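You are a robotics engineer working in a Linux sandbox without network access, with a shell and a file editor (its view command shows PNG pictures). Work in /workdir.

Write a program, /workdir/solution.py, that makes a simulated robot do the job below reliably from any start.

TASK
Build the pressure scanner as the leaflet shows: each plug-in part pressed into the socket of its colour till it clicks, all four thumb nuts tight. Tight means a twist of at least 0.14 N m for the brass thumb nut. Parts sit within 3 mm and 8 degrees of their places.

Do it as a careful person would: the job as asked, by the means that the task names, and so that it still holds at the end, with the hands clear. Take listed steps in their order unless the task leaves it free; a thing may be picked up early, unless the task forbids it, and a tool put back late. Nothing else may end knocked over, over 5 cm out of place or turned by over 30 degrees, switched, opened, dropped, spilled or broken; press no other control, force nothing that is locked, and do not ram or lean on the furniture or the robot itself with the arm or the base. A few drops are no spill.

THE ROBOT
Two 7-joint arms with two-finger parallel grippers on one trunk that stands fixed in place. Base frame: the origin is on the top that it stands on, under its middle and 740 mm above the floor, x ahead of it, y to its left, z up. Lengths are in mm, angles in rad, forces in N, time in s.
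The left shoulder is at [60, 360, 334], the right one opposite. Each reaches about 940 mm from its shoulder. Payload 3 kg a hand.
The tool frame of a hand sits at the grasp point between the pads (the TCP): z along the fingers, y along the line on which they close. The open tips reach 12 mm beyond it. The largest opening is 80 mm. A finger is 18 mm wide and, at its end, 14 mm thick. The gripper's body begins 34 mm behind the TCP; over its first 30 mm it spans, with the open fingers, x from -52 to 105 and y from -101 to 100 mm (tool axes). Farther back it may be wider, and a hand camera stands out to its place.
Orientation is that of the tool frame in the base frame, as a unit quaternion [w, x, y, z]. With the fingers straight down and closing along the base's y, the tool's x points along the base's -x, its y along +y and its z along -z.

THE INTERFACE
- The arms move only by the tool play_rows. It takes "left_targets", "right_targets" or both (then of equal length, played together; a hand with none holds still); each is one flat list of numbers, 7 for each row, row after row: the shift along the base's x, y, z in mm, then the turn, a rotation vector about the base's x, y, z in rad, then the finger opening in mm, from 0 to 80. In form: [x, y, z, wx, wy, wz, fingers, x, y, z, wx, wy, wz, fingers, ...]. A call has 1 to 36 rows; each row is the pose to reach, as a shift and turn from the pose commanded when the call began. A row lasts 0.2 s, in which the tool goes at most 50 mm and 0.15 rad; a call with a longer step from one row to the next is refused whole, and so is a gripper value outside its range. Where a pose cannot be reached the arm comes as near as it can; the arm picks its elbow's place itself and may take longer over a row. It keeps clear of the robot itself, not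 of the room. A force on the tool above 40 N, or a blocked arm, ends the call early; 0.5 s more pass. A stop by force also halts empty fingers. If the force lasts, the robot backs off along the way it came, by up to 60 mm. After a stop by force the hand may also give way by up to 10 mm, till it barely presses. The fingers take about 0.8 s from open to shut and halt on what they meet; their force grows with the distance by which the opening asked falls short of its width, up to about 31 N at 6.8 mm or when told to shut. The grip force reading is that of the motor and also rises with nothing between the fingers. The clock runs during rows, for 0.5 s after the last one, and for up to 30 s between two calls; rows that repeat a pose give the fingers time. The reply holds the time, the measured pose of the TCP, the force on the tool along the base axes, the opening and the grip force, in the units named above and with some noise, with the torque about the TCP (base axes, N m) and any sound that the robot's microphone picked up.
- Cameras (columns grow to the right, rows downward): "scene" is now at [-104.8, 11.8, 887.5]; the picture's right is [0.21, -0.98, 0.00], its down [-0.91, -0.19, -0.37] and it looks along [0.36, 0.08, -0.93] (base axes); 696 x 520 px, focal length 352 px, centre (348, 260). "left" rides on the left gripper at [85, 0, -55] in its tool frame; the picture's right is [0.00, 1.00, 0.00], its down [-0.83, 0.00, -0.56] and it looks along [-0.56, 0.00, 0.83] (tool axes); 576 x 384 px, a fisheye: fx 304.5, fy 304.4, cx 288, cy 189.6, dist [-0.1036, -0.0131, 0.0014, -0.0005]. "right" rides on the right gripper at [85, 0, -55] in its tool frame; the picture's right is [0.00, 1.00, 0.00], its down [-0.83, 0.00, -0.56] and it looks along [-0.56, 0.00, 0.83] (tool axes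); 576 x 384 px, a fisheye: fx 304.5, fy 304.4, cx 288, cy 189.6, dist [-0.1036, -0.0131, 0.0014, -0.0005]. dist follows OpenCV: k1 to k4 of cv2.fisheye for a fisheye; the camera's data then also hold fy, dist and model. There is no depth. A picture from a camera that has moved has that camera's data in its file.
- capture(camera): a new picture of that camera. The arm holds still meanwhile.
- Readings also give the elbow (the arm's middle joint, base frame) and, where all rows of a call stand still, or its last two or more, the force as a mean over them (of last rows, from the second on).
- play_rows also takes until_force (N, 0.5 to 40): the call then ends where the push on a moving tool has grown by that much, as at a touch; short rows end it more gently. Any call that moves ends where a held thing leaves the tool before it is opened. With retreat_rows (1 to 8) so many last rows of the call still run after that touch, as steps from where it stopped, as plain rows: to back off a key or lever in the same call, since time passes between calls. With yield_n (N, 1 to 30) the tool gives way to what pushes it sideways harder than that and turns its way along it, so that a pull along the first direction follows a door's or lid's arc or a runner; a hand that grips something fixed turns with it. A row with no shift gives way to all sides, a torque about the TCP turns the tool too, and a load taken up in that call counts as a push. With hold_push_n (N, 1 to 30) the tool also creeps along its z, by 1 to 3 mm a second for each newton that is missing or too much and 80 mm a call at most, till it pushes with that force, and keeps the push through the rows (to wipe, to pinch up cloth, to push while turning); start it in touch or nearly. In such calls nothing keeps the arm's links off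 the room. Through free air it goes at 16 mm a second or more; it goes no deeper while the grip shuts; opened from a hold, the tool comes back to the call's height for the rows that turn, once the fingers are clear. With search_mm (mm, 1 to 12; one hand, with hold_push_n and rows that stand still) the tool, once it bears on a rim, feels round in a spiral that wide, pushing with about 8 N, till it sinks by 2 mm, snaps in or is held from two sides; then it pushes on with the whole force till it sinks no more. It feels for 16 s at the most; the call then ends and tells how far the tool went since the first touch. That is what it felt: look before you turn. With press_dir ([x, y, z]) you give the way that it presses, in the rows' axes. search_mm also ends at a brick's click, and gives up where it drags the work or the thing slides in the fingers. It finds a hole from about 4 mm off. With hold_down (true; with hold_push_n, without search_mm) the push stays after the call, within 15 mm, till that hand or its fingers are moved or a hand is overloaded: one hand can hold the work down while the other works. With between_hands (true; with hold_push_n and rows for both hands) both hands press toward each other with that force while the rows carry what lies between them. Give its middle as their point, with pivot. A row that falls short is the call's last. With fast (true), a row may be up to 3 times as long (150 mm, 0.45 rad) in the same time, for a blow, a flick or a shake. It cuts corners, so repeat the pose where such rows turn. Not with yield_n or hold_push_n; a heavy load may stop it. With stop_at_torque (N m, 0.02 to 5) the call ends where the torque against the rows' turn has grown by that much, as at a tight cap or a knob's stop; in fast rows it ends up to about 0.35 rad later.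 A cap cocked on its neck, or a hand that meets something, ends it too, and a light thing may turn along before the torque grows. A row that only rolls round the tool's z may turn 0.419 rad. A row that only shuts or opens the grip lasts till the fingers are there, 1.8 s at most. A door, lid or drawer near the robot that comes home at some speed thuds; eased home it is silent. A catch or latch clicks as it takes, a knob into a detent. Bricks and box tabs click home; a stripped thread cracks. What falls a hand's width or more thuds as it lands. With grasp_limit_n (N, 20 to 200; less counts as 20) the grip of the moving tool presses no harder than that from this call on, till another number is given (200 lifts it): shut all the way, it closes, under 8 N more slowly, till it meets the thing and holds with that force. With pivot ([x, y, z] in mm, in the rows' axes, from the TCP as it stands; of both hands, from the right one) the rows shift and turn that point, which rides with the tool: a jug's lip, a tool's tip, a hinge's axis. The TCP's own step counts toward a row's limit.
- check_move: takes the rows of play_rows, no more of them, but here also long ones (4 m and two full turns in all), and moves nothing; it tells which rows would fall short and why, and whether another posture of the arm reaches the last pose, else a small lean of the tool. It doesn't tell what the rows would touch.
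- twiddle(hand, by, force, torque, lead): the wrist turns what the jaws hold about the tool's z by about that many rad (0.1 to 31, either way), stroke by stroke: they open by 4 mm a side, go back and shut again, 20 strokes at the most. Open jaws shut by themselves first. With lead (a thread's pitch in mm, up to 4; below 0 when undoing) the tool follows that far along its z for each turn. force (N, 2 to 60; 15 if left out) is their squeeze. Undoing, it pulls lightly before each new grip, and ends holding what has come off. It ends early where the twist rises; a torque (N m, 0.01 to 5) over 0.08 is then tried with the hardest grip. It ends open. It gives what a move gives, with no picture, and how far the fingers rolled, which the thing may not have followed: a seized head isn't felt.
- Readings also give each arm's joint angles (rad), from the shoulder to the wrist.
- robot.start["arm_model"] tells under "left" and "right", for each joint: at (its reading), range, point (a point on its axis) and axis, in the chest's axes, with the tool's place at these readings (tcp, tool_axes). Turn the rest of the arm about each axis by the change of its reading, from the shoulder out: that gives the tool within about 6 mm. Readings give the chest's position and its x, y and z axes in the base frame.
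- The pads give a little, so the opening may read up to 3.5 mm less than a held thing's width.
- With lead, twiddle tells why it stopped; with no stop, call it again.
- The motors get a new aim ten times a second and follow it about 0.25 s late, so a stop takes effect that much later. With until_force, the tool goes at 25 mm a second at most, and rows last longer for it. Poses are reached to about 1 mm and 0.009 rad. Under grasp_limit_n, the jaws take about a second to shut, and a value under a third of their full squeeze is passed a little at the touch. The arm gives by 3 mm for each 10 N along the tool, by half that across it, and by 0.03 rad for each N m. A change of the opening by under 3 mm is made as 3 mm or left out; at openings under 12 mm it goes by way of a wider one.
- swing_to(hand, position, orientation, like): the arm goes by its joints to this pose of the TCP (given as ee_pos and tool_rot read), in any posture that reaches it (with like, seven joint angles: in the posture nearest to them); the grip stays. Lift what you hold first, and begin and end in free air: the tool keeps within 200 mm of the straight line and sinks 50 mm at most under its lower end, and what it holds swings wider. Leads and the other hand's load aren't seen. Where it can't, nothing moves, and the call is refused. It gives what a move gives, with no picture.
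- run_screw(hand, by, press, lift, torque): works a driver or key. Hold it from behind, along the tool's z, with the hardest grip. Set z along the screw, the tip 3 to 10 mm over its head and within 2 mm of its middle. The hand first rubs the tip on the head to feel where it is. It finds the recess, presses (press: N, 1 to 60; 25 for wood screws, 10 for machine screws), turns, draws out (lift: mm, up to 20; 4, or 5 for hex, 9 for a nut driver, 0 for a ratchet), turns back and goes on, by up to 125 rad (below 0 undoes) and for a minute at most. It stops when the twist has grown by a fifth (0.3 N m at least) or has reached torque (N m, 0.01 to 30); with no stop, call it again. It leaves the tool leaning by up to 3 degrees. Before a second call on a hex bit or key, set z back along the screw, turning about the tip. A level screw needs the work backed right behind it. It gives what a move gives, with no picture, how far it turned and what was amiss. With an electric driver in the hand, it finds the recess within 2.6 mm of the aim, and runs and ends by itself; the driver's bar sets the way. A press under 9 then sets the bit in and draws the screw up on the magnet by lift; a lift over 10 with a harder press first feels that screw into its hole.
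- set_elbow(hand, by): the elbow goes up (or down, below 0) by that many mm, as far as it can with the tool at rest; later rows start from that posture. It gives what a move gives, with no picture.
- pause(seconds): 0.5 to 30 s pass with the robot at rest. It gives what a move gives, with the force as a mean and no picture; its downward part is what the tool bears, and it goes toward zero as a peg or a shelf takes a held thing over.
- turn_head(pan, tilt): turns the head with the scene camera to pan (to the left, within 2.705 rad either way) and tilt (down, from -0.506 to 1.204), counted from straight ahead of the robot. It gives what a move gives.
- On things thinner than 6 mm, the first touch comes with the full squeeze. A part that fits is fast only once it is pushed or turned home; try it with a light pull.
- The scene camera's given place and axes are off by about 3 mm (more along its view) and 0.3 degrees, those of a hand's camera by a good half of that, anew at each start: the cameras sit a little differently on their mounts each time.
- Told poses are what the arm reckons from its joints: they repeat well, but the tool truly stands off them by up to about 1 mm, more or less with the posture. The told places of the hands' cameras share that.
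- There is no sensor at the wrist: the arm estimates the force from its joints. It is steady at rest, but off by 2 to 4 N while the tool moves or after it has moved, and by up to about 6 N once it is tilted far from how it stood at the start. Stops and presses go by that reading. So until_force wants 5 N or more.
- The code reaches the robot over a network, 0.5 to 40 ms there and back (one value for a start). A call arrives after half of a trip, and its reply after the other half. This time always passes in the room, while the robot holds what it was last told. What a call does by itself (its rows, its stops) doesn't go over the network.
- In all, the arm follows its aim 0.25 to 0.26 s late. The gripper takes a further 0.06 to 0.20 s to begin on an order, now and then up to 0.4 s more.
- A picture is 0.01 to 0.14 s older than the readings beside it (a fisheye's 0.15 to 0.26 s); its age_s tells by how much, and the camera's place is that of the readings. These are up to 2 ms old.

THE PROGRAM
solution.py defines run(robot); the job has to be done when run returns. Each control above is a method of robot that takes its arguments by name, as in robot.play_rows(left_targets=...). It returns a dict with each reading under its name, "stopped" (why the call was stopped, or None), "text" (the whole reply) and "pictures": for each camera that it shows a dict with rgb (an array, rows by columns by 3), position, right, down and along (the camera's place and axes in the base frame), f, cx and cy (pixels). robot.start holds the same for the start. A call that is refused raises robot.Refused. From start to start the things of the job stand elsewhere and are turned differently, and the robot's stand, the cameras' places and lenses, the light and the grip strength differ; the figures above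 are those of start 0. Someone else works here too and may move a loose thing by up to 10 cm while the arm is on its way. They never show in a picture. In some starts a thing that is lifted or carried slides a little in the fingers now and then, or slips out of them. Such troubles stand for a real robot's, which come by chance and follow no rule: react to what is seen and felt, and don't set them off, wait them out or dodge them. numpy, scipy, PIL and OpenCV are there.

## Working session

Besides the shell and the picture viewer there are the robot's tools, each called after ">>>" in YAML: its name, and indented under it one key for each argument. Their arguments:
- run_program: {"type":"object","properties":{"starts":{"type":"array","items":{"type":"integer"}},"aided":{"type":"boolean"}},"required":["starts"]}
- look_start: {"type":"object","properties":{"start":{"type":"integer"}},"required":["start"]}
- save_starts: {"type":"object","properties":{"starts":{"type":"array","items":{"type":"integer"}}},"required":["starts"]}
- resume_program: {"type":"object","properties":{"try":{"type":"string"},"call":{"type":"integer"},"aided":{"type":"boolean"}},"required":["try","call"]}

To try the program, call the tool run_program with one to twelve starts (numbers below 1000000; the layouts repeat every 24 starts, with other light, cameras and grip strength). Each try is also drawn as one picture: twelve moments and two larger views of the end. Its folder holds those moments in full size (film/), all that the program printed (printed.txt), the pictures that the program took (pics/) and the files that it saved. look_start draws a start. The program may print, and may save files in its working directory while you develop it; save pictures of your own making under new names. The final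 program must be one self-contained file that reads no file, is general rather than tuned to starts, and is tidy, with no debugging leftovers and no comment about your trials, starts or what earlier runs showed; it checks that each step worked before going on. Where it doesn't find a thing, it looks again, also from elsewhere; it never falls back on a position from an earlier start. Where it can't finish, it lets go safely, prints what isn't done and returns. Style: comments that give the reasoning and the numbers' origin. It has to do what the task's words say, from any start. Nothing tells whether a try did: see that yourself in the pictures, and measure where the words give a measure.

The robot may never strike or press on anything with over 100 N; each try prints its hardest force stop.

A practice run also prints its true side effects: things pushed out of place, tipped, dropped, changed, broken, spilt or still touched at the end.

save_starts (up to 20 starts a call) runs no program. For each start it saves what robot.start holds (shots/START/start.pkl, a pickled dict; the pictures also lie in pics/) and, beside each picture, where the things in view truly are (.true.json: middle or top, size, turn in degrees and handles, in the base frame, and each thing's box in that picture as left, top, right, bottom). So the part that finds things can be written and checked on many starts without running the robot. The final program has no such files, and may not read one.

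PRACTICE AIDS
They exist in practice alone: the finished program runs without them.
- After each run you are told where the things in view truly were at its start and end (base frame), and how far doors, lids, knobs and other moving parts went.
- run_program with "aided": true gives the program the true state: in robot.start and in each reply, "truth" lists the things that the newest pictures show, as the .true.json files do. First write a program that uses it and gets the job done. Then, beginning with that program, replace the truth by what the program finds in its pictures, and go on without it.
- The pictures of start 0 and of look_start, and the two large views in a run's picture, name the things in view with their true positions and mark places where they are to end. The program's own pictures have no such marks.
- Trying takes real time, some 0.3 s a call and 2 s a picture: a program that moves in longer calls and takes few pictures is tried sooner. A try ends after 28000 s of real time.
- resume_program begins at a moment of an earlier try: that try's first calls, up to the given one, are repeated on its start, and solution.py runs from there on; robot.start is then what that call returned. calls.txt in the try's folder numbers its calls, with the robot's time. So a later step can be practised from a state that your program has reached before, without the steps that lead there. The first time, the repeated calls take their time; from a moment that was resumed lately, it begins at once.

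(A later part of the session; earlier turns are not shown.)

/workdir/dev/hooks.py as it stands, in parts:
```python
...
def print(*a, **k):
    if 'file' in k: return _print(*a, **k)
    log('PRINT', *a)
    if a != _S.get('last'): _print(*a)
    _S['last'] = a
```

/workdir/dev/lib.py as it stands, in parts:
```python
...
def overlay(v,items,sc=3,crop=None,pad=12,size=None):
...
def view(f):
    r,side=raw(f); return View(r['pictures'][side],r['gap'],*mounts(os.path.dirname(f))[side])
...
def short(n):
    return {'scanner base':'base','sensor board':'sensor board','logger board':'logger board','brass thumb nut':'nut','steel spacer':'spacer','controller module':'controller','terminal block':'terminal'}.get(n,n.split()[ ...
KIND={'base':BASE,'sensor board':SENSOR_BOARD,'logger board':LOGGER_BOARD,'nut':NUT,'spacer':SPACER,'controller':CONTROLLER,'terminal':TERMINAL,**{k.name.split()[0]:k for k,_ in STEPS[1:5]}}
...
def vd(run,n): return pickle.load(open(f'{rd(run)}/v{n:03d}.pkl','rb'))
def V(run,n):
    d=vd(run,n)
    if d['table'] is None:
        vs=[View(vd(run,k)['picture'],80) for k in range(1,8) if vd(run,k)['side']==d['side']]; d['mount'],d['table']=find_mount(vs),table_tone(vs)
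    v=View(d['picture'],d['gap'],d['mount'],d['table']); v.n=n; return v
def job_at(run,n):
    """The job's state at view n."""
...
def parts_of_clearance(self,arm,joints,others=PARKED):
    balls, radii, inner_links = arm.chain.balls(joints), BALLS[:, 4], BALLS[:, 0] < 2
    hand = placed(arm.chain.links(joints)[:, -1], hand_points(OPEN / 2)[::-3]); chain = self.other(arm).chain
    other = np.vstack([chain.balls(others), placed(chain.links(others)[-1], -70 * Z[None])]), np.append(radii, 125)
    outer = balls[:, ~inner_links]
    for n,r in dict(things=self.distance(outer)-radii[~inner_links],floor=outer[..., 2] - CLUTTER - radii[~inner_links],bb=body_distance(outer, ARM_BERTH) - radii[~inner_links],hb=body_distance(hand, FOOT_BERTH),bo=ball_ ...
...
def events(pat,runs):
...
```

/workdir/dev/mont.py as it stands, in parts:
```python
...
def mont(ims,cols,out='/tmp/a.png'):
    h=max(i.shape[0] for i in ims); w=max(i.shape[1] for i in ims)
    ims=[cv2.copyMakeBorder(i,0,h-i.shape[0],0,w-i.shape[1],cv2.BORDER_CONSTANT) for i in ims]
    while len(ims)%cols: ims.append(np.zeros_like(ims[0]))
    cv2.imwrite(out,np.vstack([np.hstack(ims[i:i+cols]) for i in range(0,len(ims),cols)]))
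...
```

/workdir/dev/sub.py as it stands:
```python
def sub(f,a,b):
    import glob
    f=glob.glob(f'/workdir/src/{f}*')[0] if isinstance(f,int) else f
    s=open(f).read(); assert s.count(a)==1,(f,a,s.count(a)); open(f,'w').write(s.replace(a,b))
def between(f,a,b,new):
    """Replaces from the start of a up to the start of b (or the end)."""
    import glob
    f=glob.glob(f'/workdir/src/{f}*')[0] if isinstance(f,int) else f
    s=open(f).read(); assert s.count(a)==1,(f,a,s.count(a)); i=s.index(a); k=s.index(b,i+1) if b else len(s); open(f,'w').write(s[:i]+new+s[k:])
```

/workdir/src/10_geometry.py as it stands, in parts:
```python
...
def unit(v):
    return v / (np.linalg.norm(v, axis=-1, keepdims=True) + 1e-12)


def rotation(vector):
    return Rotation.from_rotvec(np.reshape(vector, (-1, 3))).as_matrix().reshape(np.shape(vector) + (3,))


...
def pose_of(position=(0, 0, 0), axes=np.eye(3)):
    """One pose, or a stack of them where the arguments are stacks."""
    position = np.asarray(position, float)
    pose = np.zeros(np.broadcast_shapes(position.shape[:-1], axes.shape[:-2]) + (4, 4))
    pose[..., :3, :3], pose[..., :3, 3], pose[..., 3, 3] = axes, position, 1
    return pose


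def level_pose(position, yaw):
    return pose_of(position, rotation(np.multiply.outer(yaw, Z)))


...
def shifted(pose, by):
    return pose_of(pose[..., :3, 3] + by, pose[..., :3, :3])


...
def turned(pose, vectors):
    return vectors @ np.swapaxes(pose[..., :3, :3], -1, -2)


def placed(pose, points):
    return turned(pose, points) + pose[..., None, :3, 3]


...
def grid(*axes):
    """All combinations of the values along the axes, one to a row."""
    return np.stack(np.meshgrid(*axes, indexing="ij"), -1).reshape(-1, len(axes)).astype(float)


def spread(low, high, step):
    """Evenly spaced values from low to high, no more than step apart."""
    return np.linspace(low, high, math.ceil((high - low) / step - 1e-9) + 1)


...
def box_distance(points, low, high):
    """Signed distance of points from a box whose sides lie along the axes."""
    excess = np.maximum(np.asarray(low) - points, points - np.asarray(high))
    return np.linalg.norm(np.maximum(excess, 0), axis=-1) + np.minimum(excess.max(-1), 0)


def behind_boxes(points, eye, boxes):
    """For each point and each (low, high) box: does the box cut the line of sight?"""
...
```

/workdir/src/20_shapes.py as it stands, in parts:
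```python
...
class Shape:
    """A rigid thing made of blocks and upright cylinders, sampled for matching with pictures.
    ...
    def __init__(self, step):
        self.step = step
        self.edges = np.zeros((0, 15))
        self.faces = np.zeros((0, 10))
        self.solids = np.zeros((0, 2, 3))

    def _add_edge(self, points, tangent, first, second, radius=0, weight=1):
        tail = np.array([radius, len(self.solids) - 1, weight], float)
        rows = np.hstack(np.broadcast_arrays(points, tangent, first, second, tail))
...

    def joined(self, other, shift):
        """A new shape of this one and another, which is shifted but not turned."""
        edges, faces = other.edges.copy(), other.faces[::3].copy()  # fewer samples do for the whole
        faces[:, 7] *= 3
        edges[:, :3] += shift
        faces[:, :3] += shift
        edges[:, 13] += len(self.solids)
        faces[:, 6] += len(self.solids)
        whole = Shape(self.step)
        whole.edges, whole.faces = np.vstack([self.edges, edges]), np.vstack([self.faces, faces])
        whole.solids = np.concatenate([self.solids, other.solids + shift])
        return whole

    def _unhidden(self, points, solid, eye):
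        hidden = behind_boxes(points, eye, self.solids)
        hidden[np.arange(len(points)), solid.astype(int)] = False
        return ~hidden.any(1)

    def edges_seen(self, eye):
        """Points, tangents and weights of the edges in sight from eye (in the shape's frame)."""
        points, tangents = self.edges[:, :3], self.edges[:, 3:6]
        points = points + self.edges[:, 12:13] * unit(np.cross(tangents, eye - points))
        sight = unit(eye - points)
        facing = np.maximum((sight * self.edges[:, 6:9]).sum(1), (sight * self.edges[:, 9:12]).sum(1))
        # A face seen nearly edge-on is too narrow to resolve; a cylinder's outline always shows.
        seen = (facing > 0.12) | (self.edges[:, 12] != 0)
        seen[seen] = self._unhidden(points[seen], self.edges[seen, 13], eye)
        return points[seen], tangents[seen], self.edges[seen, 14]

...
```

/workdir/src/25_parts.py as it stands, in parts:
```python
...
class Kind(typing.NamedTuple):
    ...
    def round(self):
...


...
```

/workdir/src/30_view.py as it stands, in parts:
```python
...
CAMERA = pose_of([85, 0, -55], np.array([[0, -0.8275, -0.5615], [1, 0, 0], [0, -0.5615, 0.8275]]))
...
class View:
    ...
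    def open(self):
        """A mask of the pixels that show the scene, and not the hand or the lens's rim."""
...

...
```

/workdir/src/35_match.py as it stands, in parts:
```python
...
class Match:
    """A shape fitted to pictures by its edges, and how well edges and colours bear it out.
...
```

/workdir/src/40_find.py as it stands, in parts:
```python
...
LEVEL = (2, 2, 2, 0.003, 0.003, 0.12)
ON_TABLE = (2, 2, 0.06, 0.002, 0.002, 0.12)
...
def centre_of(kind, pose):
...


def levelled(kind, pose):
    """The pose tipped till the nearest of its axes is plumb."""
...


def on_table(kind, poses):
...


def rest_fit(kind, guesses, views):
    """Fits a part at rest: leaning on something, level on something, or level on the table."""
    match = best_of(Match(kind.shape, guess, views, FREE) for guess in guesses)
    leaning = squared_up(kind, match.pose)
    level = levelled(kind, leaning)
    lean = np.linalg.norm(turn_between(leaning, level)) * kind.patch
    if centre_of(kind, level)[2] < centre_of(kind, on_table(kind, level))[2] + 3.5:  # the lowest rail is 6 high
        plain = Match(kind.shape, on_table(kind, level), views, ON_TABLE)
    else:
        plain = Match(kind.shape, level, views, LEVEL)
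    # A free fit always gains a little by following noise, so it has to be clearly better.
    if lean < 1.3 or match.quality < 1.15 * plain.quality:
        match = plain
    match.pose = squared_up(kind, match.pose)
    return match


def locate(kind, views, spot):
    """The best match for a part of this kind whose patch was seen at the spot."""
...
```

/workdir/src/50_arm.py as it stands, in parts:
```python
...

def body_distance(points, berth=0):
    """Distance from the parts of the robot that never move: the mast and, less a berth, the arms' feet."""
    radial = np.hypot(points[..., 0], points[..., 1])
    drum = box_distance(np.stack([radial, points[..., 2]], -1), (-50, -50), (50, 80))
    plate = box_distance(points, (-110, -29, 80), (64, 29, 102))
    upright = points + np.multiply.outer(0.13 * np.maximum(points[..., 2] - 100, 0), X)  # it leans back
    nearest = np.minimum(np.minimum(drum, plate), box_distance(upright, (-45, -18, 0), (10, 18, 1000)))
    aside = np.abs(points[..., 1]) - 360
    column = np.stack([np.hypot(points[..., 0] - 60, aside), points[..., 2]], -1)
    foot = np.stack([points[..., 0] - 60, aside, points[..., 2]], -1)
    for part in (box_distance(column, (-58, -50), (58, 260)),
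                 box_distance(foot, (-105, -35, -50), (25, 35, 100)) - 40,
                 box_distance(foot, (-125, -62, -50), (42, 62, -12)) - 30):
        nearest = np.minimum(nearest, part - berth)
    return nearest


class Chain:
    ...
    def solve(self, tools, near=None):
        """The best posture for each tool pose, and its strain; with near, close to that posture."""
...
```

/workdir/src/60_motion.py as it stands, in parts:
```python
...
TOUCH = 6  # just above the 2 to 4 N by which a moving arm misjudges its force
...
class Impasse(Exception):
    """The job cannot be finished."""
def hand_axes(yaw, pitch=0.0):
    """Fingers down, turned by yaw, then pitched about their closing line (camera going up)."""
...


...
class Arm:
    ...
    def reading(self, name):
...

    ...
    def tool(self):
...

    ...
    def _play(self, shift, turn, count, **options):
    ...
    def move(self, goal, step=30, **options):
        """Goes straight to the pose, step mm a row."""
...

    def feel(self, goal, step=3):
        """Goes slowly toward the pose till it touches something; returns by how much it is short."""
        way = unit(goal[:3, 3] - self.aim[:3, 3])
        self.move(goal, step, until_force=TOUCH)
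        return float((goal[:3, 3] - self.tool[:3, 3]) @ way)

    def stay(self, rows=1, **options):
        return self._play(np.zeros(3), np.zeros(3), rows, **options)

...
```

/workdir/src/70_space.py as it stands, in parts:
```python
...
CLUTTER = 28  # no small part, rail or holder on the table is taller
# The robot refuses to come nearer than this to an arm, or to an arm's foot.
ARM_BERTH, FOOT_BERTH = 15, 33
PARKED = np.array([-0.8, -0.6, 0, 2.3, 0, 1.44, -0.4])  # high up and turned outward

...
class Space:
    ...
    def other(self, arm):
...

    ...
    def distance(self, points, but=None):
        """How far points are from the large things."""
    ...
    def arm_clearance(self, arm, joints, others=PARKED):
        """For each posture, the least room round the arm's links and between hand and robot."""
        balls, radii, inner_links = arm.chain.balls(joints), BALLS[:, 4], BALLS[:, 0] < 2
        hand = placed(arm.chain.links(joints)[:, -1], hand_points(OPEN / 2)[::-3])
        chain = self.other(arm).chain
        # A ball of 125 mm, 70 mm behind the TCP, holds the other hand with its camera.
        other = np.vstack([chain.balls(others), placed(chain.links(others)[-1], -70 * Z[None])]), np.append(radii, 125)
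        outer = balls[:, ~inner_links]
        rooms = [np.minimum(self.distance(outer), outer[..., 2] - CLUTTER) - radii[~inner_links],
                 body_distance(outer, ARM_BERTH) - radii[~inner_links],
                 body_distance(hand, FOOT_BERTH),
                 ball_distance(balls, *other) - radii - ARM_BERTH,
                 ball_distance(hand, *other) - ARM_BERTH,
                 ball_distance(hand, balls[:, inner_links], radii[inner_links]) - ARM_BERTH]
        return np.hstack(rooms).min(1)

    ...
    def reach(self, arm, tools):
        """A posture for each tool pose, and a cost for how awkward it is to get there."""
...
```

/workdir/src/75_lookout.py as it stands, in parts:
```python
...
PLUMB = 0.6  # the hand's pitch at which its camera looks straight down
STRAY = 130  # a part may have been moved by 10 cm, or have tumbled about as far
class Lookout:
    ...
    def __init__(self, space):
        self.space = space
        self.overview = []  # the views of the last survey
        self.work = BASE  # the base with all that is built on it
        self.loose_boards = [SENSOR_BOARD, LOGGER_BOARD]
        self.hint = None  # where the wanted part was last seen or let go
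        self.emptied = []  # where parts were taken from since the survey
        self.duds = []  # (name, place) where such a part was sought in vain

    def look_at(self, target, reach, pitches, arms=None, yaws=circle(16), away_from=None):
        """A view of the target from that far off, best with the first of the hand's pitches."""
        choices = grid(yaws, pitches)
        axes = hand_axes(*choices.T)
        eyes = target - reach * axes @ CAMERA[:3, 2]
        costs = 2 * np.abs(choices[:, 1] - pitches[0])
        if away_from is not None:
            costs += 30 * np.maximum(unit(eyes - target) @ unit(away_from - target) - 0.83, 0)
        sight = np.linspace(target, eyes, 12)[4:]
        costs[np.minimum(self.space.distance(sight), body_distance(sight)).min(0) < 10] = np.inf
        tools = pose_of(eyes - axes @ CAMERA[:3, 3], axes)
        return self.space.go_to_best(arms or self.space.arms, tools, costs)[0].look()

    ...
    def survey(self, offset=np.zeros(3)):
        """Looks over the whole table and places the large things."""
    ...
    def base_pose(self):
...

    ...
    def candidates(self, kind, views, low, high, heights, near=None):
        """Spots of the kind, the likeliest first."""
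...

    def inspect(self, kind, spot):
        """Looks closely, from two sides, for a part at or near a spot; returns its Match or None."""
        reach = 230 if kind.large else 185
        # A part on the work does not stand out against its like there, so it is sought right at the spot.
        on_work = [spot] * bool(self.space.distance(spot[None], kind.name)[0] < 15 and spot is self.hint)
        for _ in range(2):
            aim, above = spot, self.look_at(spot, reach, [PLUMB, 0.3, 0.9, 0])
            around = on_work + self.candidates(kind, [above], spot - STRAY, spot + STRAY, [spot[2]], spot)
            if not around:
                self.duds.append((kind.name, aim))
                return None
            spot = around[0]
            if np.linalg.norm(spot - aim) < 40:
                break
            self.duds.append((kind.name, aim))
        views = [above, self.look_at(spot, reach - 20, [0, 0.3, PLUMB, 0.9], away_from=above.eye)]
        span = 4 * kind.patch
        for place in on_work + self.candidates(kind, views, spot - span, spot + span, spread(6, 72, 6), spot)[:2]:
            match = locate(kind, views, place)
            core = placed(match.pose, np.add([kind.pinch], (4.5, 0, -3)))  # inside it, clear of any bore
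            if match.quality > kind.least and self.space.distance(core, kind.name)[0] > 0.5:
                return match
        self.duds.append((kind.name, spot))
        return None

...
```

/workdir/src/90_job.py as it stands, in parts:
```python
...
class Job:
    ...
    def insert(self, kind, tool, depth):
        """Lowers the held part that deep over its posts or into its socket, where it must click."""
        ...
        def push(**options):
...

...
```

View /workdir/start0/pics/000_scene.png

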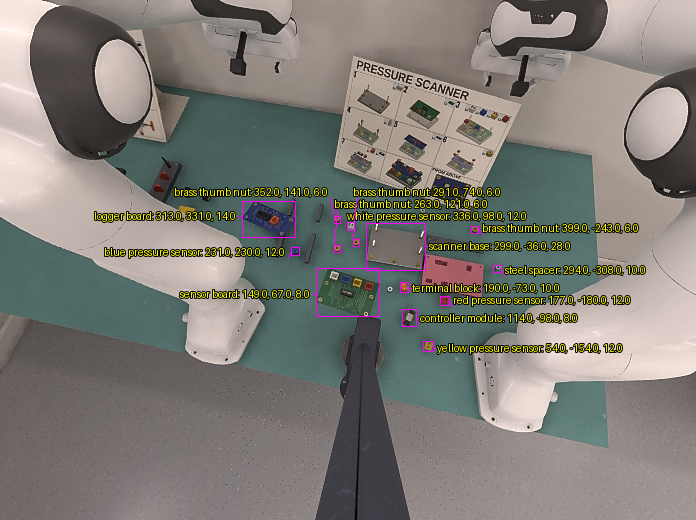

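```bash
cd /workdir && dev/lg 027_19 | cut -c1-170 | head -90; ls runs/027_start19 | head -20
```

```text
c20 fit base [7, 6, 3] q0.44 e0.59 c0.75 [287.6 34.5 -0. ] yaw -91 tilt 0.0 ERR [-0.4 0.5 -1. ] tilt 0
c20 fit sensor board [7, 6, 5] q0.37 e0.51 c0.72 [253.4 211.1 15.2] yaw 96 tilt 0.1 ERR [-1.7 -1.9 0.6] tilt 0
c20 fit logger board [6, 7, 5] q0.30 e0.49 c0.61 [370.3 201.2 14.4] yaw 80 tilt 0.0 ERR [-1.7 -1.8 0.4] tilt 0
c20 STEP 0 sensor board (0, 0, 21)
c25 fit sensor board [8, 9] q0.53 e0.66 c0.79 [255.1 213.9 14.4] yaw 96 tilt 0.0 ERR [0.1 0.9 -0.2] tilt 0
c25 GRASP right cost 0.0 square True lay 0.00 open 22.0 [251.2 213.5 29.9] yaw -84 tilt 180.0 room [38.5]
c28 fit sensor board [8, 9, 10] q0.52 e0.67 c0.79 [254.8 213.9 14.6] yaw 96 tilt 0.1 ERR [-0.2 0.8 0. ] tilt 0
c35 hold sensor board q0.28 e0.47 c0.60 [0.1 -0.4 0.9] [-0.3 -0.6 0.2] TRUE [1.4 0. 1.2] tilt 0
c35 work True q0.53 e0.69 c0.77 [287.2 34. 0. ] yaw -91 tilt 0.2 ERR [-0.9 0.1 -1. ] tilt 0
c36 insert at [291.2 33.8 36.3] yaw 89 tilt 180.0
c38 . play_ r [291.2 33.9 70.6] F [1.2 -1.2 -2. ] gap 13.3 uf STOP touch
c39 . play_ r [291.4 33. 36.6] F [1.1 -1.2 1.2] gap 13.3 {'hold_push_n': 8, 'search_mm': 4} STOP it sank and bears again, or is held from two sides
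c40 INSERTED off [0.2 -0.8 0.4]
c43 seated True q0.40 e0.63 c0.64 [-0.6 -0.7 0.5] yaw -0 tilt 0.2
c43 DONE sensor board
c43 STEP 1 white sensor (48, -32, 24.3)
c50 fit white sensor [14, 15] q0.00 e0.13 c-0.04 [273.2 182.2 11. ] yaw -179 tilt 93.1 ERR [207.3 291.5 -1.7] tilt 0
c50 fit white sensor [14, 15] q0.00 e0.14 c-0.02 [248.6 182.2 11. ] yaw -179 tilt 92.8 ERR [182.7 291.5 -1.6] tilt 0
c56 fit white sensor [16, 17] q0.58 e0.69 c0.85 [65.8 -98.2 -0. ] yaw -47 tilt 0.0 ERR [-0.2 -1.2 0.2] tilt 0
c56 GRASP left cost 0.0 square True lay 0.00 open 26.0 [65.8 -98.2 19.5] yaw -47 tilt 180.0 room [11.8]
c59 fit white sensor [16, 17, 18] q0.55 e0.66 c0.84 [66.9 -97.9 -0. ] yaw -47 tilt 0.0 ERR [0.9 -0.9 0.2] tilt 0
c66 hold white sensor q0.12 e0.31 c0.41 [-0.7 -0.3 4.1] [1.6 35.9 -0.1] TRUE [-0.6 0.4 0.3] tilt 0
c66 work True q0.31 e0.51 c0.60 [286.8 34.3 -0. ] yaw -91 tilt 0.1 ERR [-1.2 0.2 -1. ] tilt 0
c67 insert at [253.8 -13. 44.1] yaw 89 tilt 180.0
c69 . play_ l [254.4 -12.3 47.6] F [-0.4 -1.1 0.6] gap 17.1 uf STOP touch
c70 . play_ l [252.6 -9.3 45.1] F [-0.6 -0.1 1.1] gap 17.1 {'hold_push_n': 29, 'search_mm': 4} STOP it sank and bears again, or is held from two sides HEARD snap
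c72 INSERTED off [-1.2 3.6 0.5]
c75 seated True q0.39 e0.44 c0.88 [0.5 -1.3 -1.1] yaw -0 tilt 3.6
c75 DONE white sensor
c75 STEP 2 blue sensor (16, -32, 24.3)
c82 fit blue sensor [22, 23] q0.35 e0.53 c0.66 [163.6 93.7 0. ] yaw -44 tilt 0.0 ERR [-0.4 0.7 0.3] tilt 0
c82 GRASP right cost 0.0 square True lay 0.00 open 26.0 [163.6 93.7 19.5] yaw -44 tilt 180.0 room [28.]
c85 fit blue sensor [22, 23, 24] q0.35 e0.53 c0.67 [163.5 93.8 0. ] yaw -44 tilt 0.0 ERR [-0.5 0.8 0.3] tilt 0
c91 hold blue sensor q0.44 e0.58 c0.77 [0. -0.1 1.4] [0.4 1.7 0.2] TRUE [1.6 0.1 0.6] tilt 0
c91 work True q0.27 e0.58 c0.46 [286.5 35.9 0. ] yaw -92 tilt 0.1 ERR [-0.5 0.9 -1. ] tilt 0
c92 insert at [253.9 21.6 44.1] yaw -92 tilt 180.0
c94 . play_ r [254.2 21.5 45.8] F [0.8 -1.3 -0.5] gap 17.1 uf STOP touch
c95 . play_ r [254.3 21.9 44.1] F [-2.8 -9.8 28.2] gap 17.1 {'hold_push_n': 29} HEARD snap
c96 INSERTED off [0.5 0.3 0. ]
c99 seated True q0.37 e0.52 c0.71 [-0.2 0. 0.4] yaw 1 tilt 1.8
c99 DONE blue sensor
c99 STEP 3 yellow sensor (-16, -32, 24.3)
c106 fit yellow sensor [28, 29] q0.47 e0.66 c0.71 [446.9 1.9 -0. ] yaw 107 tilt 0.0 ERR [-0.1 0.9 0.2] tilt 0
c106 GRASP right cost 6.9 square False lay 0.45 open 26.0 [444.4 1.1 18.9] yaw 17 tilt 154.2 room [44.5]
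c110 fit yellow sensor [28, 29, 30] q0.47 e0.65 c0.71 [446.5 1.8 -0. ] yaw 107 tilt 0.0 ERR [-0.5 0.8 0.2] tilt 0
c119 . play_ r [502.4 -373.4 18.7] F [0.3 -0.9 0.7] gap 17.2 uf STOP touch
c126 fit yellow sensor [31, 32] q0.56 e0.70 c0.80 [498.7 -374.8 -0. ] yaw -63 tilt 0.0 ERR [-0.3 -0.8 0.2] tilt 0
c126 GRASP right cost 0.0 square True lay 0.00 open 26.0 [498.7 -374.8 19.5] yaw 117 tilt 180.0 room [129.6]
c129 fit yellow sensor [31, 32, 33] q0.51 e0.66 c0.77 [498.6 -374.5 -0. ] yaw -63 tilt 0.0 ERR [-0.4 -0.5 0.2] tilt 0
c136 hold yellow sensor q0.45 e0.64 c0.70 [0.1 -0. -1.1] [1.4 -3.6 1.6] TRUE [-1.1 -0.3 0.3] tilt 0
c136 work True q0.33 e0.54 c0.60 [286.4 36.2 0.1] yaw -92 tilt 0.2 ERR [-0.6 1.1 -0.9] tilt 0
c137 insert at [255.1 53.3 43.3] yaw -92 tilt 180.0
c139 . play_ r [255.3 53.7 49.2] F [-0.6 -0.9 1.1] gap 17.1 uf STOP touch
c140 . play_ r [255.5 50.9 43.6] F [1. -1.1 -1. ] gap 17.1 {'hold_push_n': 29, 'search_mm': 4} STOP it sank and bears again, or is held from two sides HEARD snap
c142 INSERTED off [0.5 -2.1 0.3]
c145 seated True q0.36 e0.49 c0.73 [0.2 0.4 -0. ] yaw 1 tilt 0.5
c145 DONE yellow sensor
c145 STEP 4 red sensor (-48, -32, 24.3)
c154 fit red sensor [37, 38] q0.34 e0.54 c0.63 [354.9 -296. -0. ] yaw 41 tilt 0.0 ERR [0.9 -1. 0.2] tilt 0
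c154 GRASP left cost 2.7 square True lay 0.00 open 23.0 [351.9 -298.7 22.5] yaw 41 tilt 180.0 room [35.1]
c157 fit red sensor [37, 38, 39] q0.33 e0.53 c0.63 [354.7 -295.8 -0. ] yaw 41 tilt 0.0 ERR [0.7 -0.8 0.2] tilt 0
c163 hold red sensor q0.25 e0.49 c0.51 [-0.1 0.1 0.6] [-0.1 3. 0.1] TRUE [0.5 0.1 -0.3] tilt 1
c163 work True q0.25 e0.49 c0.52 [285.9 34.9 -0. ] yaw -92 tilt 0.1 ERR [-1.2 -0.1 -1. ] tilt 0
c164 insert at [255.5 79.6 46.9] yaw 88 tilt 180.0
c166 . play_ l [255.5 79.4 48.6] F [-1.5 1.3 1.4] gap 17.1 uf STOP touch
c167 . play_ l [255.6 79.3 47. ] F [-5.7 7.7 29.2] gap 17.1 {'hold_push_n': 29} HEARD snap
c168 INSERTED off [0.1 -0.2 0.1]
c171 seated True q0.25 e0.36 c0.69 [-0.3 -0.5 0.2] yaw -0 tilt 1.0
c171 DONE red sensor
c171 STEP 5 spacer (-62, 40, 23)
c177 fit spacer [42, 43] q0.61 e0.64 c0.95 [172.2 -180.5 -0. ] yaw -0 tilt 0.0 ERR [0.2 -0.5 -0. ] tilt 0
c177 GRASP left cost 0.0 square True lay 0.00 open 20.0 [172.2 -180.5 18. ] yaw 105 tilt 180.0 room [25.5]
c180 fit spacer [42, 43, 44] q0.60 e0.62 c0.97 [172.3 -180.5 -0. ] yaw 0 tilt 0.0 ERR [0.3 -0.5 -0. ] tilt 0
c186 hold spacer q0.61 e0.62 c0.99 [-0. 0. 0.6] [-0.1 0.5 0. ] TRUE [1.3 0.6 -0.9] tilt 0
c186 work False q0.08 e0.44 c0.17 [285.9 35. -0. ] yaw -92 tilt 0.1 ERR [-1.1 -0.1 -1. ] tilt 0
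c188 hold spacer q0.55 e0.58 c0.94 [-0. 0. 0.6] [0. 0.5 -0. ] TRUE [1.7 0.8 -0.3] tilt 0
c190 hold spacer q0.51 e0.57 c0.89 [-0. 0. 0.6] [-0.1 0.5 0. ] TRUE [1.8 1. -0.8] tilt 0
c190 fit base [46, 47] q0.27 e0.46 c0.57 [285.6 34.4 -0. ] yaw -92 tilt 0.1 ERR [-1.4 -0.7 -1. ] tilt 0
c190 !! line_up Setback the base is no longer where it was
c190 STEP 5 spacer (-62, 40, 23)
c192 hold spacer q0.66 e0.68 c0.98 [0. -0. 0.4] [-0.2 -0.6 0.5] TRUE [1.6 0.2 -0.4] tilt 0
c192 work False q0.11 e0.46 c0.25 [286.8 34.6 -0. ] yaw -92 tilt 0.1 ERR [-0.2 -0.5 -1. ] tilt 0
c194 hold spacer q0.75 e0.75 c0.99 [-0. 0.1 0.5] [-0.8 0.2 -0.1] TRUE [1.9 0.3 -0.6] tilt 0
c196 hold spacer q0.68 e0.68 c1.00 [0.1 0. 0.5] [-0. 0.3 -0.4] TRUE [1.2 0.1 0. ] tilt 0
c196 fit base [49, 50] q0.25 e0.46 c0.54 [285.6 34.1 -0. ] yaw -92 tilt 0.1 ERR [-1.4 -0.9 -1. ] tilt 0
c196 !! line_up Setback the base is no longer where it was
c196 STEP 5 spacer (-62, 40, 23)
c198 hold spacer q0.68 e0.70 c0.98 [0. -0. 0.4] [-0.2 -0.5 -0. ] TRUE [1.7 -0.2 -0.6] tilt 0
c198 work False q0.11 e0.46 c0.24 [286.6 34.5 -0.1] yaw -92 tilt 0.1 ERR [-0.4 -0.5 -1.1] tilt 0
c200 hold spacer q0.75 e0.76 c0.99 [-0. 0. 0.5] [-0.2 0.2 0.2] TRUE [2.2 0.3 -0.7] tilt 0
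calls.txt
film
film.png
log.txt
pics
printed.txt
solution.py
state.pkl
v001.pkl
v002.pkl
v003.pkl
v004.pkl
v005.pkl
v006.pkl
v007.pkl
v008.pkl
v009.pkl
v010.pkl
v011.pkl
v012.pkl
```

```bash
cd /workdir && dev/lg 027_1 | cut -c1-170 | grep -n -A6 "STEP 3" | head -20; cat > /tmp/t.py <<'E'
exec(open('/workdir/dev/lib.py').read())
ev=events('no hand can',['027']); d,n,l=ev[0]; print(d,n,l)
vs=[V(d,n-1),V(d,n)]
mont([overlay(v,[],sc=1.2) for v in vs])
E
python3 /tmp/t.py; cat dev/mont.py
```

```text
41:c88 STEP 3 yellow sensor (-16, -32, 24.3)
42-c93 fit yellow sensor [23, 24] q0.52 e0.66 c0.78 [74.2 -235.9 -8.1] yaw 157 tilt 10.4 ERR [-2.4 -4.3 -8.1] tilt 0
43-c93 !! choose_grasp Setback no hand can get at the yellow sensor
44:c93 STEP 3 yellow sensor (-16, -32, 24.3)
45-c97 fit yellow sensor [25, 26] q0.47 e0.69 c0.68 [77.6 -231.5 0. ] yaw -23 tilt 0.0 ERR [-0.4 -1.5 0.3] tilt 0
46-c97 !! choose_grasp Setback no hand can get at the yellow sensor
47:c97 STEP 3 yellow sensor (-16, -32, 24.3)
48-c101 fit yellow sensor [27, 28] q0.53 e0.68 c0.78 [76.9 -236.8 -7.3] yaw 158 tilt 10.0 ERR [-0.9 -4.7 -7.3] tilt 0
49-c101 !! choose_grasp Setback no hand can get at the yellow sensor
50:c101 STEP 3 yellow sensor (-16, -32, 24.3)
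51-c105 fit yellow sensor [29, 30] q0.45 e0.68 c0.67 [77.3 -231.4 -0. ] yaw 156 tilt 0.0 ERR [-0.7 -1.4 0.2] tilt 0
52-c105 !! choose_grasp Setback no hand can get at the yellow sensor
53-c106 END
/workdir/runs/027_start1 24 148.3 c93 !! choose_grasp Setback no hand can get at the yellow sensor
import sys,pickle,cv2,numpy as np
def load(f):
    if f.endswith('.pkl'):
        d=pickle.load(open(f,'rb'))
        p=list(d['pictures'].values())[0] if 'pictures' in d else d
        return p['rgb'][:,:,::-1].copy()
    return cv2.imread(f)
def mont(ims,cols,out='/tmp/a.png'):
    h=max(i.shape[0] for i in ims); w=max(i.shape[1] for i in ims)
    ims=[cv2.copyMakeBorder(i,0,h-i.shape[0],0,w-i.shape[1],cv2.BORDER_CONSTANT) for i in ims]
    while len(ims)%cols: ims.append(np.zeros_like(ims[0]))
    cv2.imwrite(out,np.vstack([np.hstack(ims[i:i+cols]) for i in range(0,len(ims),cols)]))
if __name__=='__main__':
    cols=int(sys.argv[1]); sc=float(sys.argv[2])
    mont([cv2.resize(load(f)[::-1,::-1],None,fx=sc,fy=sc,interpolation=cv2.INTER_CUBIC if sc>1 else cv2.INTER_AREA) for f in sys.argv[3:]],cols)Traceback (most recent call last):
  File "/tmp/t.py", line 4, in <module>
    mont([overlay(v,[],sc=1.2) for v in vs])
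    ~~~~^^^^^^^^^^^^^^^^^^^^^^^^^^^^^^^^^^^^
TypeError: mont() missing 1 required positional argument: 'cols'
```

View /tmp/a.png

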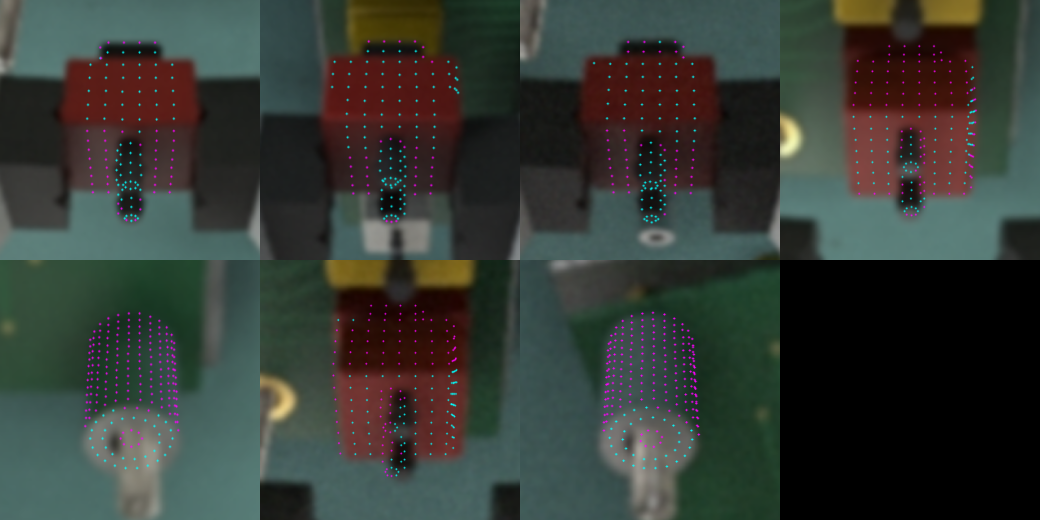

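```bash
cd /workdir && cat > /tmp/t.py <<'E'
exec(open('/workdir/dev/lib.py').read())
ev=events('no hand can',['027']); d,n,l=ev[0]
vs=[V(d,n-1),V(d,n)]; k=KIND['yellow']
for v in vs: print(v.eye, vd(d,v.n)['side'])
m=locate(k,vs,np.array([78,-230,12.])); print(m.pose[:3,3],m.quality)
p=Match(k.shape,on_table(k,levelled(k,m.pose)),vs,ON_TABLE); print(p.pose[:3,3],p.quality)
mont([overlay(v,[(k.shape,m.pose)],sc=1.0) for v in vs],2)
E
python3 /tmp/t.py
```

```text
[  96.88 -184.4   187.97] right
[  94.78 -187.    169.37] right
[  74.16 -235.82   -7.91] 0.5156695852529446
[  76.48 -234.22    0.  ] 0.2073437083847259
```

View /tmp/a.png

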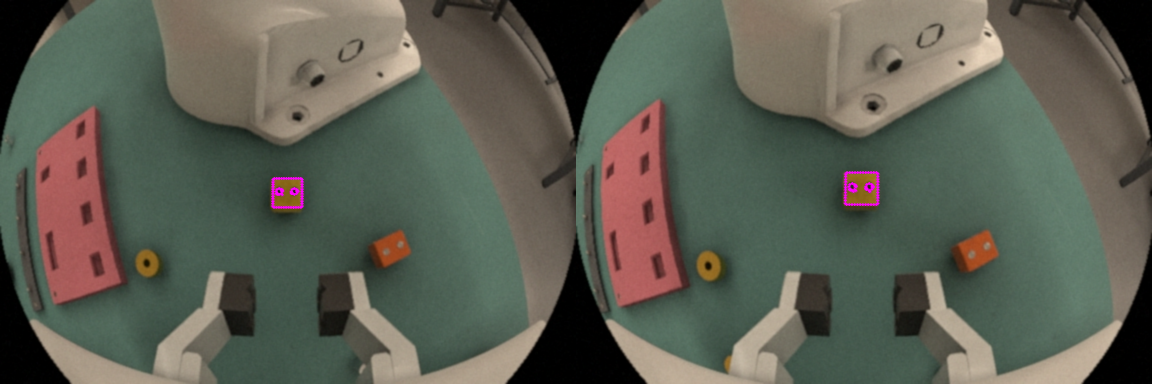

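```bash
cd /workdir && cat > /tmp/t.py <<'E'
exec(open('/workdir/dev/lib.py').read())
j=job_at('027_1',24); k=KIND['yellow']; P=level_pose([78,-230,0],np.radians(-23))
for a in j.space.arms:
  for h in range(4):
    T=np.array([P@pose_of(k.pinch,hand_axes(h*np.pi/2,p))@pose_of(-6*Z) for p in (-.56,-.4,-.22,0,.22,.45,.65,.86)])
    for up in (0,50):
      q,s=a.chain.solve(shifted(T,up*Z)); print(a.side,h,up,'strain',s.round(1),'room',j.space.arm_clearance(a,q).round(0),'cost',j.space.reach(a,shifted(T,up*Z))[1].round(0))
      if h==1 and up==0: parts_of_clearance(j.space,a,q)
print(j.space.arms[0].chain.low,j.space.arms[0].chain.high)
E
python3 /tmp/t.py
```

```text
right 0 0 strain [inf inf inf inf inf inf inf inf] room [ -69.  -72.  -75. -100.  -82.  -85.  -83.  -83.] cost [inf inf inf inf inf inf inf inf]
right 0 50 strain [inf inf inf inf inf inf inf inf] room [-64. -65. -66. -69. -74. -81. -83. -83.] cost [inf inf inf inf inf inf inf inf]
right 1 0 strain [inf inf inf inf inf inf 3.4 1.5] room [-104. -102.  -96.  -94.  -95. -101.  -23.   -9.] cost [inf inf inf inf inf inf inf inf]
things [ 49.  74.  59.  41.  54.  45. 108.  53.] [14 15 15 15 16 18 19  0]
floor [ 61.  63.   9. -36. -58. -70.  53.  33.] [19  7  3  3  3  3 19 19]
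bb [ -84.  -84.  -89.  -94.  -95. -101.   39.   56.] [16 11 10  7  6  5 13 13]
hb [-104. -102.  -96.  -84.  -63.  -43.  -23.   -9.] [  8   8   8   8   8   9   9 106]
bo [478. 457. 421. 380. 347. 325. 299. 279.] [ 0 21 21 21 21 21 23 23]
ho [505. 497. 488. 461. 439. 420. 410. 395.] [18 18  3  3  3  3  3  0]
hs [29. 37. 49. 45. 35. 28. 64. 69.] [4 4 2 7 7 8 8 8]
ht [90. 91. 91. 90. 90. 90. 90. 66.] [ 85  94 125 140 126 119 119   5]
right 1 50 strain [inf inf inf inf inf inf inf 2.5] room [-104.  -95. -107.  -97. -104. -106. -116.    3.] cost [inf inf inf inf inf inf inf inf]
right 2 0 strain [inf inf inf inf inf inf inf 3.3] room [-84. -81. -83. -78. -73. -67. -68. -58.] cost [inf inf inf inf inf inf inf inf]
right 2 50 strain [inf inf inf inf inf inf inf inf] room [ 45. -64. -65. -69. -75. -72. -66. -63.] cost [inf inf inf inf inf inf inf inf]
right 3 0 strain [inf inf inf inf inf inf inf inf] room [-12. -12. -21. -32. -50. -80. -85. -95.] cost [inf inf inf inf inf inf inf inf]
right 3 50 strain [inf inf inf inf inf inf inf inf] room [  2.  -4.  -9. -41. -49. -68. -85. -83.] cost [inf inf inf inf inf inf inf inf]
left 0 0 strain [1.1 0.8 0.5 0.4 0.3 0.4 0.4 0.4] room [-69. -72. -75. -78. -82. -85. -83. -83.] cost [inf inf inf inf inf inf inf inf]
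left 0 50 strain [1.1 0.8 0.5 0.4 0.3 0.4 0.4 0.4] room [-72. -65. -66. -68. -74. -81. -83. -83.] cost [inf inf inf inf inf inf inf inf]
left 1 0 strain [0.6 0.5 0.5 0.5 0.5 0.5 1.9 inf] room [-104. -102.  -96.  -84.  -63.  -43.  -23.  -27.] cost [inf inf inf inf inf inf inf inf]
things [45. 53. 37. 39. 37. 37. 64. 78.] [ 6  7  7  0  1  3 10 11]
floor [61. 71. 79. 83. 79. 68. 53. 18.] [19 19 19 19 19 19 14 14]
bb [-84. -74. -40.  10.  27.  11. -14. -27.] [16 16 16 19 12 13 13 13]
hb [-104. -102.  -96.  -84.  -63.  -43.  -23.   -9.] [  8   8   8   8   8   9   9 106]
bo [-84. -51. -19.  -7.  33.  86. 132. 164.] [23 23 23 23 23 23 24 26]
ho [45. 55. 66. 59. 51. 51. 61. 80.] [4 2 2 7 8 8 8 8]
hs [495. 499. 490. 470. 447. 429. 414. 390.] [18  3  3  3  3  3  0  0]
ht [90. 91. 91. 90. 90. 90. 90. 66.] [ 85  94 125 140 126 119 119   5]
left 1 50 strain [0.5 0.5 0.5 0.5 0.5 0.5 1.1 inf] room [-104.  -86.  -79.  -64.  -50.  -28.   -7.   -6.] cost [inf inf inf inf inf inf inf inf]
left 2 0 strain [0.4 0.3 0.3 0.3 0.4 0.8 1.1 1.4] room [-84. -81. -83. -78. -73. -67. -62. -58.] cost [inf inf inf inf inf inf inf inf]
left 2 50 strain [0.4 0.3 0.3 0.3 0.4 0.7 1.  1.3] room [-68. -64. -65. -61. -52. -51. -53. -53.] cost [inf inf inf inf inf inf inf inf]
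left 3 0 strain [0.5 0.3 0.3 0.3 0.3 0.4 0.4 0.5] room [-12. -12. -21. -32. -41. -80. -91. -94.] cost [inf inf inf inf inf inf inf inf]
left 3 50 strain [0.3 0.3 0.3 0.3 0.3 0.4 0.4 0.5] room [ -0.  -4. -16. -30. -48. -63. -90. -86.] cost [inf inf inf inf inf inf inf inf]
[-2.86 -1.73 -2.86  0.1  -2.86 -0.58 -3.65] [2.86 1.73 2.86 3.04 2.86 3.12 2.08]
```

```bash
cd /workdir && cat > /tmp/e.py <<'E'
exec(open('/workdir/dev/sub.py').read())
# shapes: screens and covered samples
sub(20,"""        self.solids = np.zeros((0, 2, 3))

""","""        self.solids = np.zeros((0, 2, 3))
        self.screens = np.zeros((0, 2, 3))  # boxes that do nothing but hide it

""")
between(20,"    def joined(","    def edges_seen(",'''    def joined(self, other, shift):
        """A new shape of this one and another on top of it, which is shifted but not turned."""
        edges, faces = other.edges.copy(), other.faces[::3].copy()  # fewer samples do for the whole
        faces[:, 7] *= 3
        edges[:, :3] += shift
        faces[:, :3] += shift
        edges[:, 13] += len(self.solids)
        faces[:, 6] += len(self.solids)
        lit = box_distance(self.faces[:, :2], *(other.bounds + shift)[:, :2]) > 0  # the rest is in deep shade
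        whole = Shape(self.step)
        whole.edges, whole.faces = np.vstack([self.edges, edges]), np.vstack([self.faces[lit], faces])
        whole.solids = np.concatenate([self.solids, other.solids + shift])
        return whole

    def set_on(self, other, shift):
        """This shape, as far as it shows when it is joined to the other with that shift."""
        shape = copy.copy(self)
        shape.screens = other.solids - shift
        return shape

    def _unhidden(self, points, solid, eye):
        hidden = behind_boxes(points, eye, np.concatenate([self.solids, self.screens]))
        hidden[np.arange(len(points)), solid.astype(int)] = False
        return ~hidden.any(1)

''')
# rest_fit
between(40,"    if centre_of(kind, level)[2] <","    match.pose = squared_up",'''    height = level[2, 3] - on_table(kind, level)[2, 3]
    if height < 3.5:  # the lowest rail is 6 high
        sight = sum(unit(view.eye - level[:3, 3]) for view in views)  # along it the fit is least sure
        plain = Match(kind.shape, shifted(level, -height * sight / sight[2]), views, ON_TABLE)
    else:
        plain = Match(kind.shape, level, views, LEVEL)
    # A free fit always gains a little by following noise, so it has to be clearly better.
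    if lean < 1.3 or height < -1 or match.quality < 1.15 * plain.quality:
        match = plain
''')
# feet: lenient
between(50,"def body_distance","    radial =",'''def body_distance(points, foot_scale=1.0):
    """Distance from the parts of the robot that never move: the mast and the arms' feet."""
''')
sub(50,"part - berth","part * foot_scale")
between(70,"# The robot refuses","PARKED =",'''# The robot keeps this far from its arms, and 18 to 34 mm from their feet, so that room round the
# feet counts for less.
BERTH, FOOT_SCALE = 15, 0.3
''')
s=open('src/70_space.py').read().replace("body_distance(outer, ARM_BERTH) - radii[~inner_links]","body_distance(outer, 0.85) - radii[~inner_links]").replace("FOOT_BERTH","FOOT_SCALE").replace("ARM_BERTH","BERTH"); open('src/70_space.py','w').write(s)
# motion
between(60,"    def feel(","    def stay(",'''    def feel(self, goal, step=3, force=TOUCH):
        """Goes slowly toward the pose till it touches something; returns by how much it is short."""
        way = unit(goal[:3, 3] - self.aim[:3, 3])
        self.move(goal, step, until_force=force)
        return float((goal[:3, 3] - self.tool[:3, 3]) @ way)

    def press(self, force, **options):
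        """Presses down for a second, then takes off what is left of the push."""
        self.stay(5, hold_push_n=force, press_dir=[0, 0, -1], **options)
        if np.linalg.norm(self.reading("force")) > TOUCH:
            self._play(self.reading("force") * GIVE, np.zeros(3), 3)
            self.aim = self.tool

''')
sub(60,"DOWN =","GIVE = (0.15, 0.15, 0.3)  # mm for each newton, with the fingers pointing down\nDOWN =")
# look_at with several distances
between(75,"        choices = grid(yaws, pitches)","        if away_from",'''        yaw, pitch, stretch = grid(yaws, pitches, [1, 1.4]).T
        axes = hand_axes(yaw, pitch)
        eyes = target - reach * stretch[:, None] * (axes @ CAMERA[:3, 2])
        costs = 2 * np.abs(pitch - pitches[0]) + 6 * (stretch - 1)
''')
sub(75,"self.hint = None  # where the wanted part was last seen or let go","self.hint = None  # the pose in which the wanted part was last seen or let go")
between(75,"    def inspect(",None,'''    def inspect(self, kind, spot, guesses=()):
        """Looks closely, from two sides, for a part at or near a spot; returns its Match or None."""
        reach = 230 if kind.large else 185
        for _ in range(2):
            aim, above = spot, self.look_at(spot, reach, [PLUMB, 0.3, 0.9, 0])
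            around = self.candidates(kind, [above], spot - STRAY, spot + STRAY, [spot[2]], spot)
            if not around and not guesses:
                self.duds.append((kind.name, aim))
                return None
            spot = [*around, aim][0]
            if np.linalg.norm(spot - aim) < 40:
                break
            self.duds.append((kind.name, aim))
        views = [above, self.look_at(spot, reach - 20, [0, 0.3, PLUMB, 0.9], away_from=above.eye)]
        span = 4 * kind.patch
        for place in self.candidates(kind, views, spot - span, spot + span, spread(6, 72, 6), spot)[:2]:
            match = locate(kind, views, place)
            core = placed(match.pose, np.add([kind.pinch], (4.5, 0, -3)))  # inside it, clear of any bore
            if match.quality > kind.least and self.space.distance(core, kind.name)[0] > 0.5:
                return match
        self.duds.append((kind.name, spot))
        return None

    def find(self, kind):
        """The Match of a loose part of this kind. Surveys the table anew, from elsewhere, if need be."""
        for effort in range(4):
            if effort:
                self.survey(40 * rotation(2.1 * effort * Z)[1])
            # The kit's parts lie nearer to its base than the other kit does, unless they strayed.
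            middle, spare = self.base_pose[1, 3], 60 * effort
            corners = (-120, middle - 600 - spare), (650, middle + 420 + spare)
            places = [place for place in self.candidates(kind, self.overview, *corners, [12, 20, 45][:2 + effort])
                      if all(np.linalg.norm((place - gone)[:2]) > 12 for gone in self.emptied)]
            if self.hint is not None:
                places.insert(0, self.hint)
            for place in places[:3 + effort]:
                match, self.hint = self.inspect(kind, place), None
                if match:
                    self.hint = centre_of(kind, match.pose)
                    return match
        raise Impasse(f"no {kind.name} is to be found")
''')
E
cp src/75_lookout.py /tmp/75.bak; python3 - <<'E'
s=open('/tmp/e.py').read(); i=s.index('sub(75,"self.hint = None'); open('/tmp/e.py','w').write(s[:i])
E
python3 /tmp/e.py && dev/lg 027_5 | cut -c1-160 | sed -n '/STEP 5/,$p' | head -30
```

```text
c158 STEP 5 spacer (-62, 40, 23)
c162 fit spacer [44, 45] q0.61 e0.63 c0.98 [187.3 -160.3 -0. ] yaw -0 tilt 0.0 ERR [-1.7 -0.3 -0. ] tilt 0
c162 GRASP left cost 0.0 square True lay 0.00 open 20.0 [187.3 -160.3 18. ] yaw 90 tilt 180.0 room [49.7]
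c165 fit spacer [44, 45, 46] q0.59 e0.60 c0.98 [187.7 -159.4 -0. ] yaw -0 tilt 0.0 ERR [-1.3 0.6 -0. ] tilt 0
c171 hold spacer q0.61 e0.62 c1.00 [0. -0.2 0.1] [-0.2 -0. -0. ] TRUE [-0.4 1.7 -0.4] tilt 0
c171 work False q0.20 e0.39 c0.51 [342.6 -33.9 -0.1] yaw 30 tilt 0.2 ERR [-2.4 -1. -1.1] tilt 0
c173 hold spacer q0.74 e0.74 c1.00 [0. -0.2 -0.1] [-0.4 -0.8 0.1] TRUE [-0.1 1.3 -0.7] tilt 1
c175 hold spacer q0.57 e0.61 c0.94 [0. -0.1 0. ] [-0.1 -0.1 -0. ] TRUE [-0.1 1.7 -0.8] tilt 1
c175 fit base [49, 48] q0.24 e0.45 c0.53 [342.1 -33.8 -0. ] yaw 30 tilt 0.1 ERR [-2.9 -0.8 -1. ] tilt 0
c175 !! line_up Setback the base is no longer where it was
c175 STEP 5 spacer (-62, 40, 23)
c177 hold spacer q0.64 e0.64 c1.00 [0. -0.1 0.1] [-0.3 -0.3 -0. ] TRUE [-0.4 1.7 -0.2] tilt 0
c177 work True q0.21 e0.40 c0.52 [342.6 -33.8 -0.1] yaw 30 tilt 0.2 ERR [-2.3 -0.8 -1.1] tilt 0
c178 insert at [268.8 -29.1 40.6] yaw 105 tilt 180.0
c180 . play_ l [269.7 -28.7 40.5] F [-0.2 -1.1 -0.5] gap 11.2 uf STOP touch
c181 INSERTED off [0.8 0.4 -0.1]
c184 !! check_fitted Setback the spacer is not seen in its place
c184 STEP 5 spacer (-62, 40, 23)
c188 fit spacer [52, 53] q0.08 e0.33 c0.24 [273.5 -39.2 34.3] yaw 124 tilt 90.0 ERR [-2. -0.9 1.3] tilt 0
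c193 fit spacer [54, 55] q0.66 e0.73 c0.90 [205.8 -384.7 0. ] yaw -0 tilt 0.0 ERR [-0.2 -0.7 0. ] tilt 0
c193 GRASP left cost 10.7 square False lay 0.86 open 20.0 [209.8 -382.4 26.1] yaw -150 tilt 130.7 room [21.8]
c196 fit spacer [54, 55, 56] q0.68 e0.73 c0.93 [205.3 -384.9 0. ] yaw 0 tilt 0.0 ERR [-0.7 -0.9 0. ] tilt 0
c204 . play_ l [178.6 -3.5 26.3] F [1. -1.6 0.8] gap 10.9 uf STOP touch
c211 fit spacer [57, 58] q0.58 e0.60 c0.97 [174.4 -1.9 -0. ] yaw 0 tilt 0.0 ERR [-1.6 -0.9 -0. ] tilt 0
c211 GRASP left cost 0.0 square True lay 0.00 open 20.0 [174.4 -1.9 18. ] yaw 135 tilt 180.0 room [40.1]
c214 fit spacer [57, 58, 59] q0.56 e0.58 c0.98 [174.3 -1.7 -0. ] yaw -0 tilt 0.0 ERR [-1.7 -0.7 -0. ] tilt 0
c220 hold spacer q0.63 e0.72 c0.87 [-0.1 0.1 -0.6] [-0.4 0.5 0.4] TRUE [-1.6 1.7 -0.4] tilt 0
c220 work False q0.15 e0.38 c0.39 [341.9 -33.9 -0. ] yaw 30 tilt 0.1 ERR [-3. -0.9 -1. ] tilt 0
c222 hold spacer q0.48 e0.65 c0.74 [0. -0.1 -0.7] [-0.2 -0.1 -0. ] TRUE [-1.2 1.8 -0.7] tilt 0
c224 hold spacer q0.59 e0.68 c0.86 [-0. -0. -0.7] [-0.8 -0.1 1.9] TRUE [-1.2 1.3 -0.9] tilt 0
```

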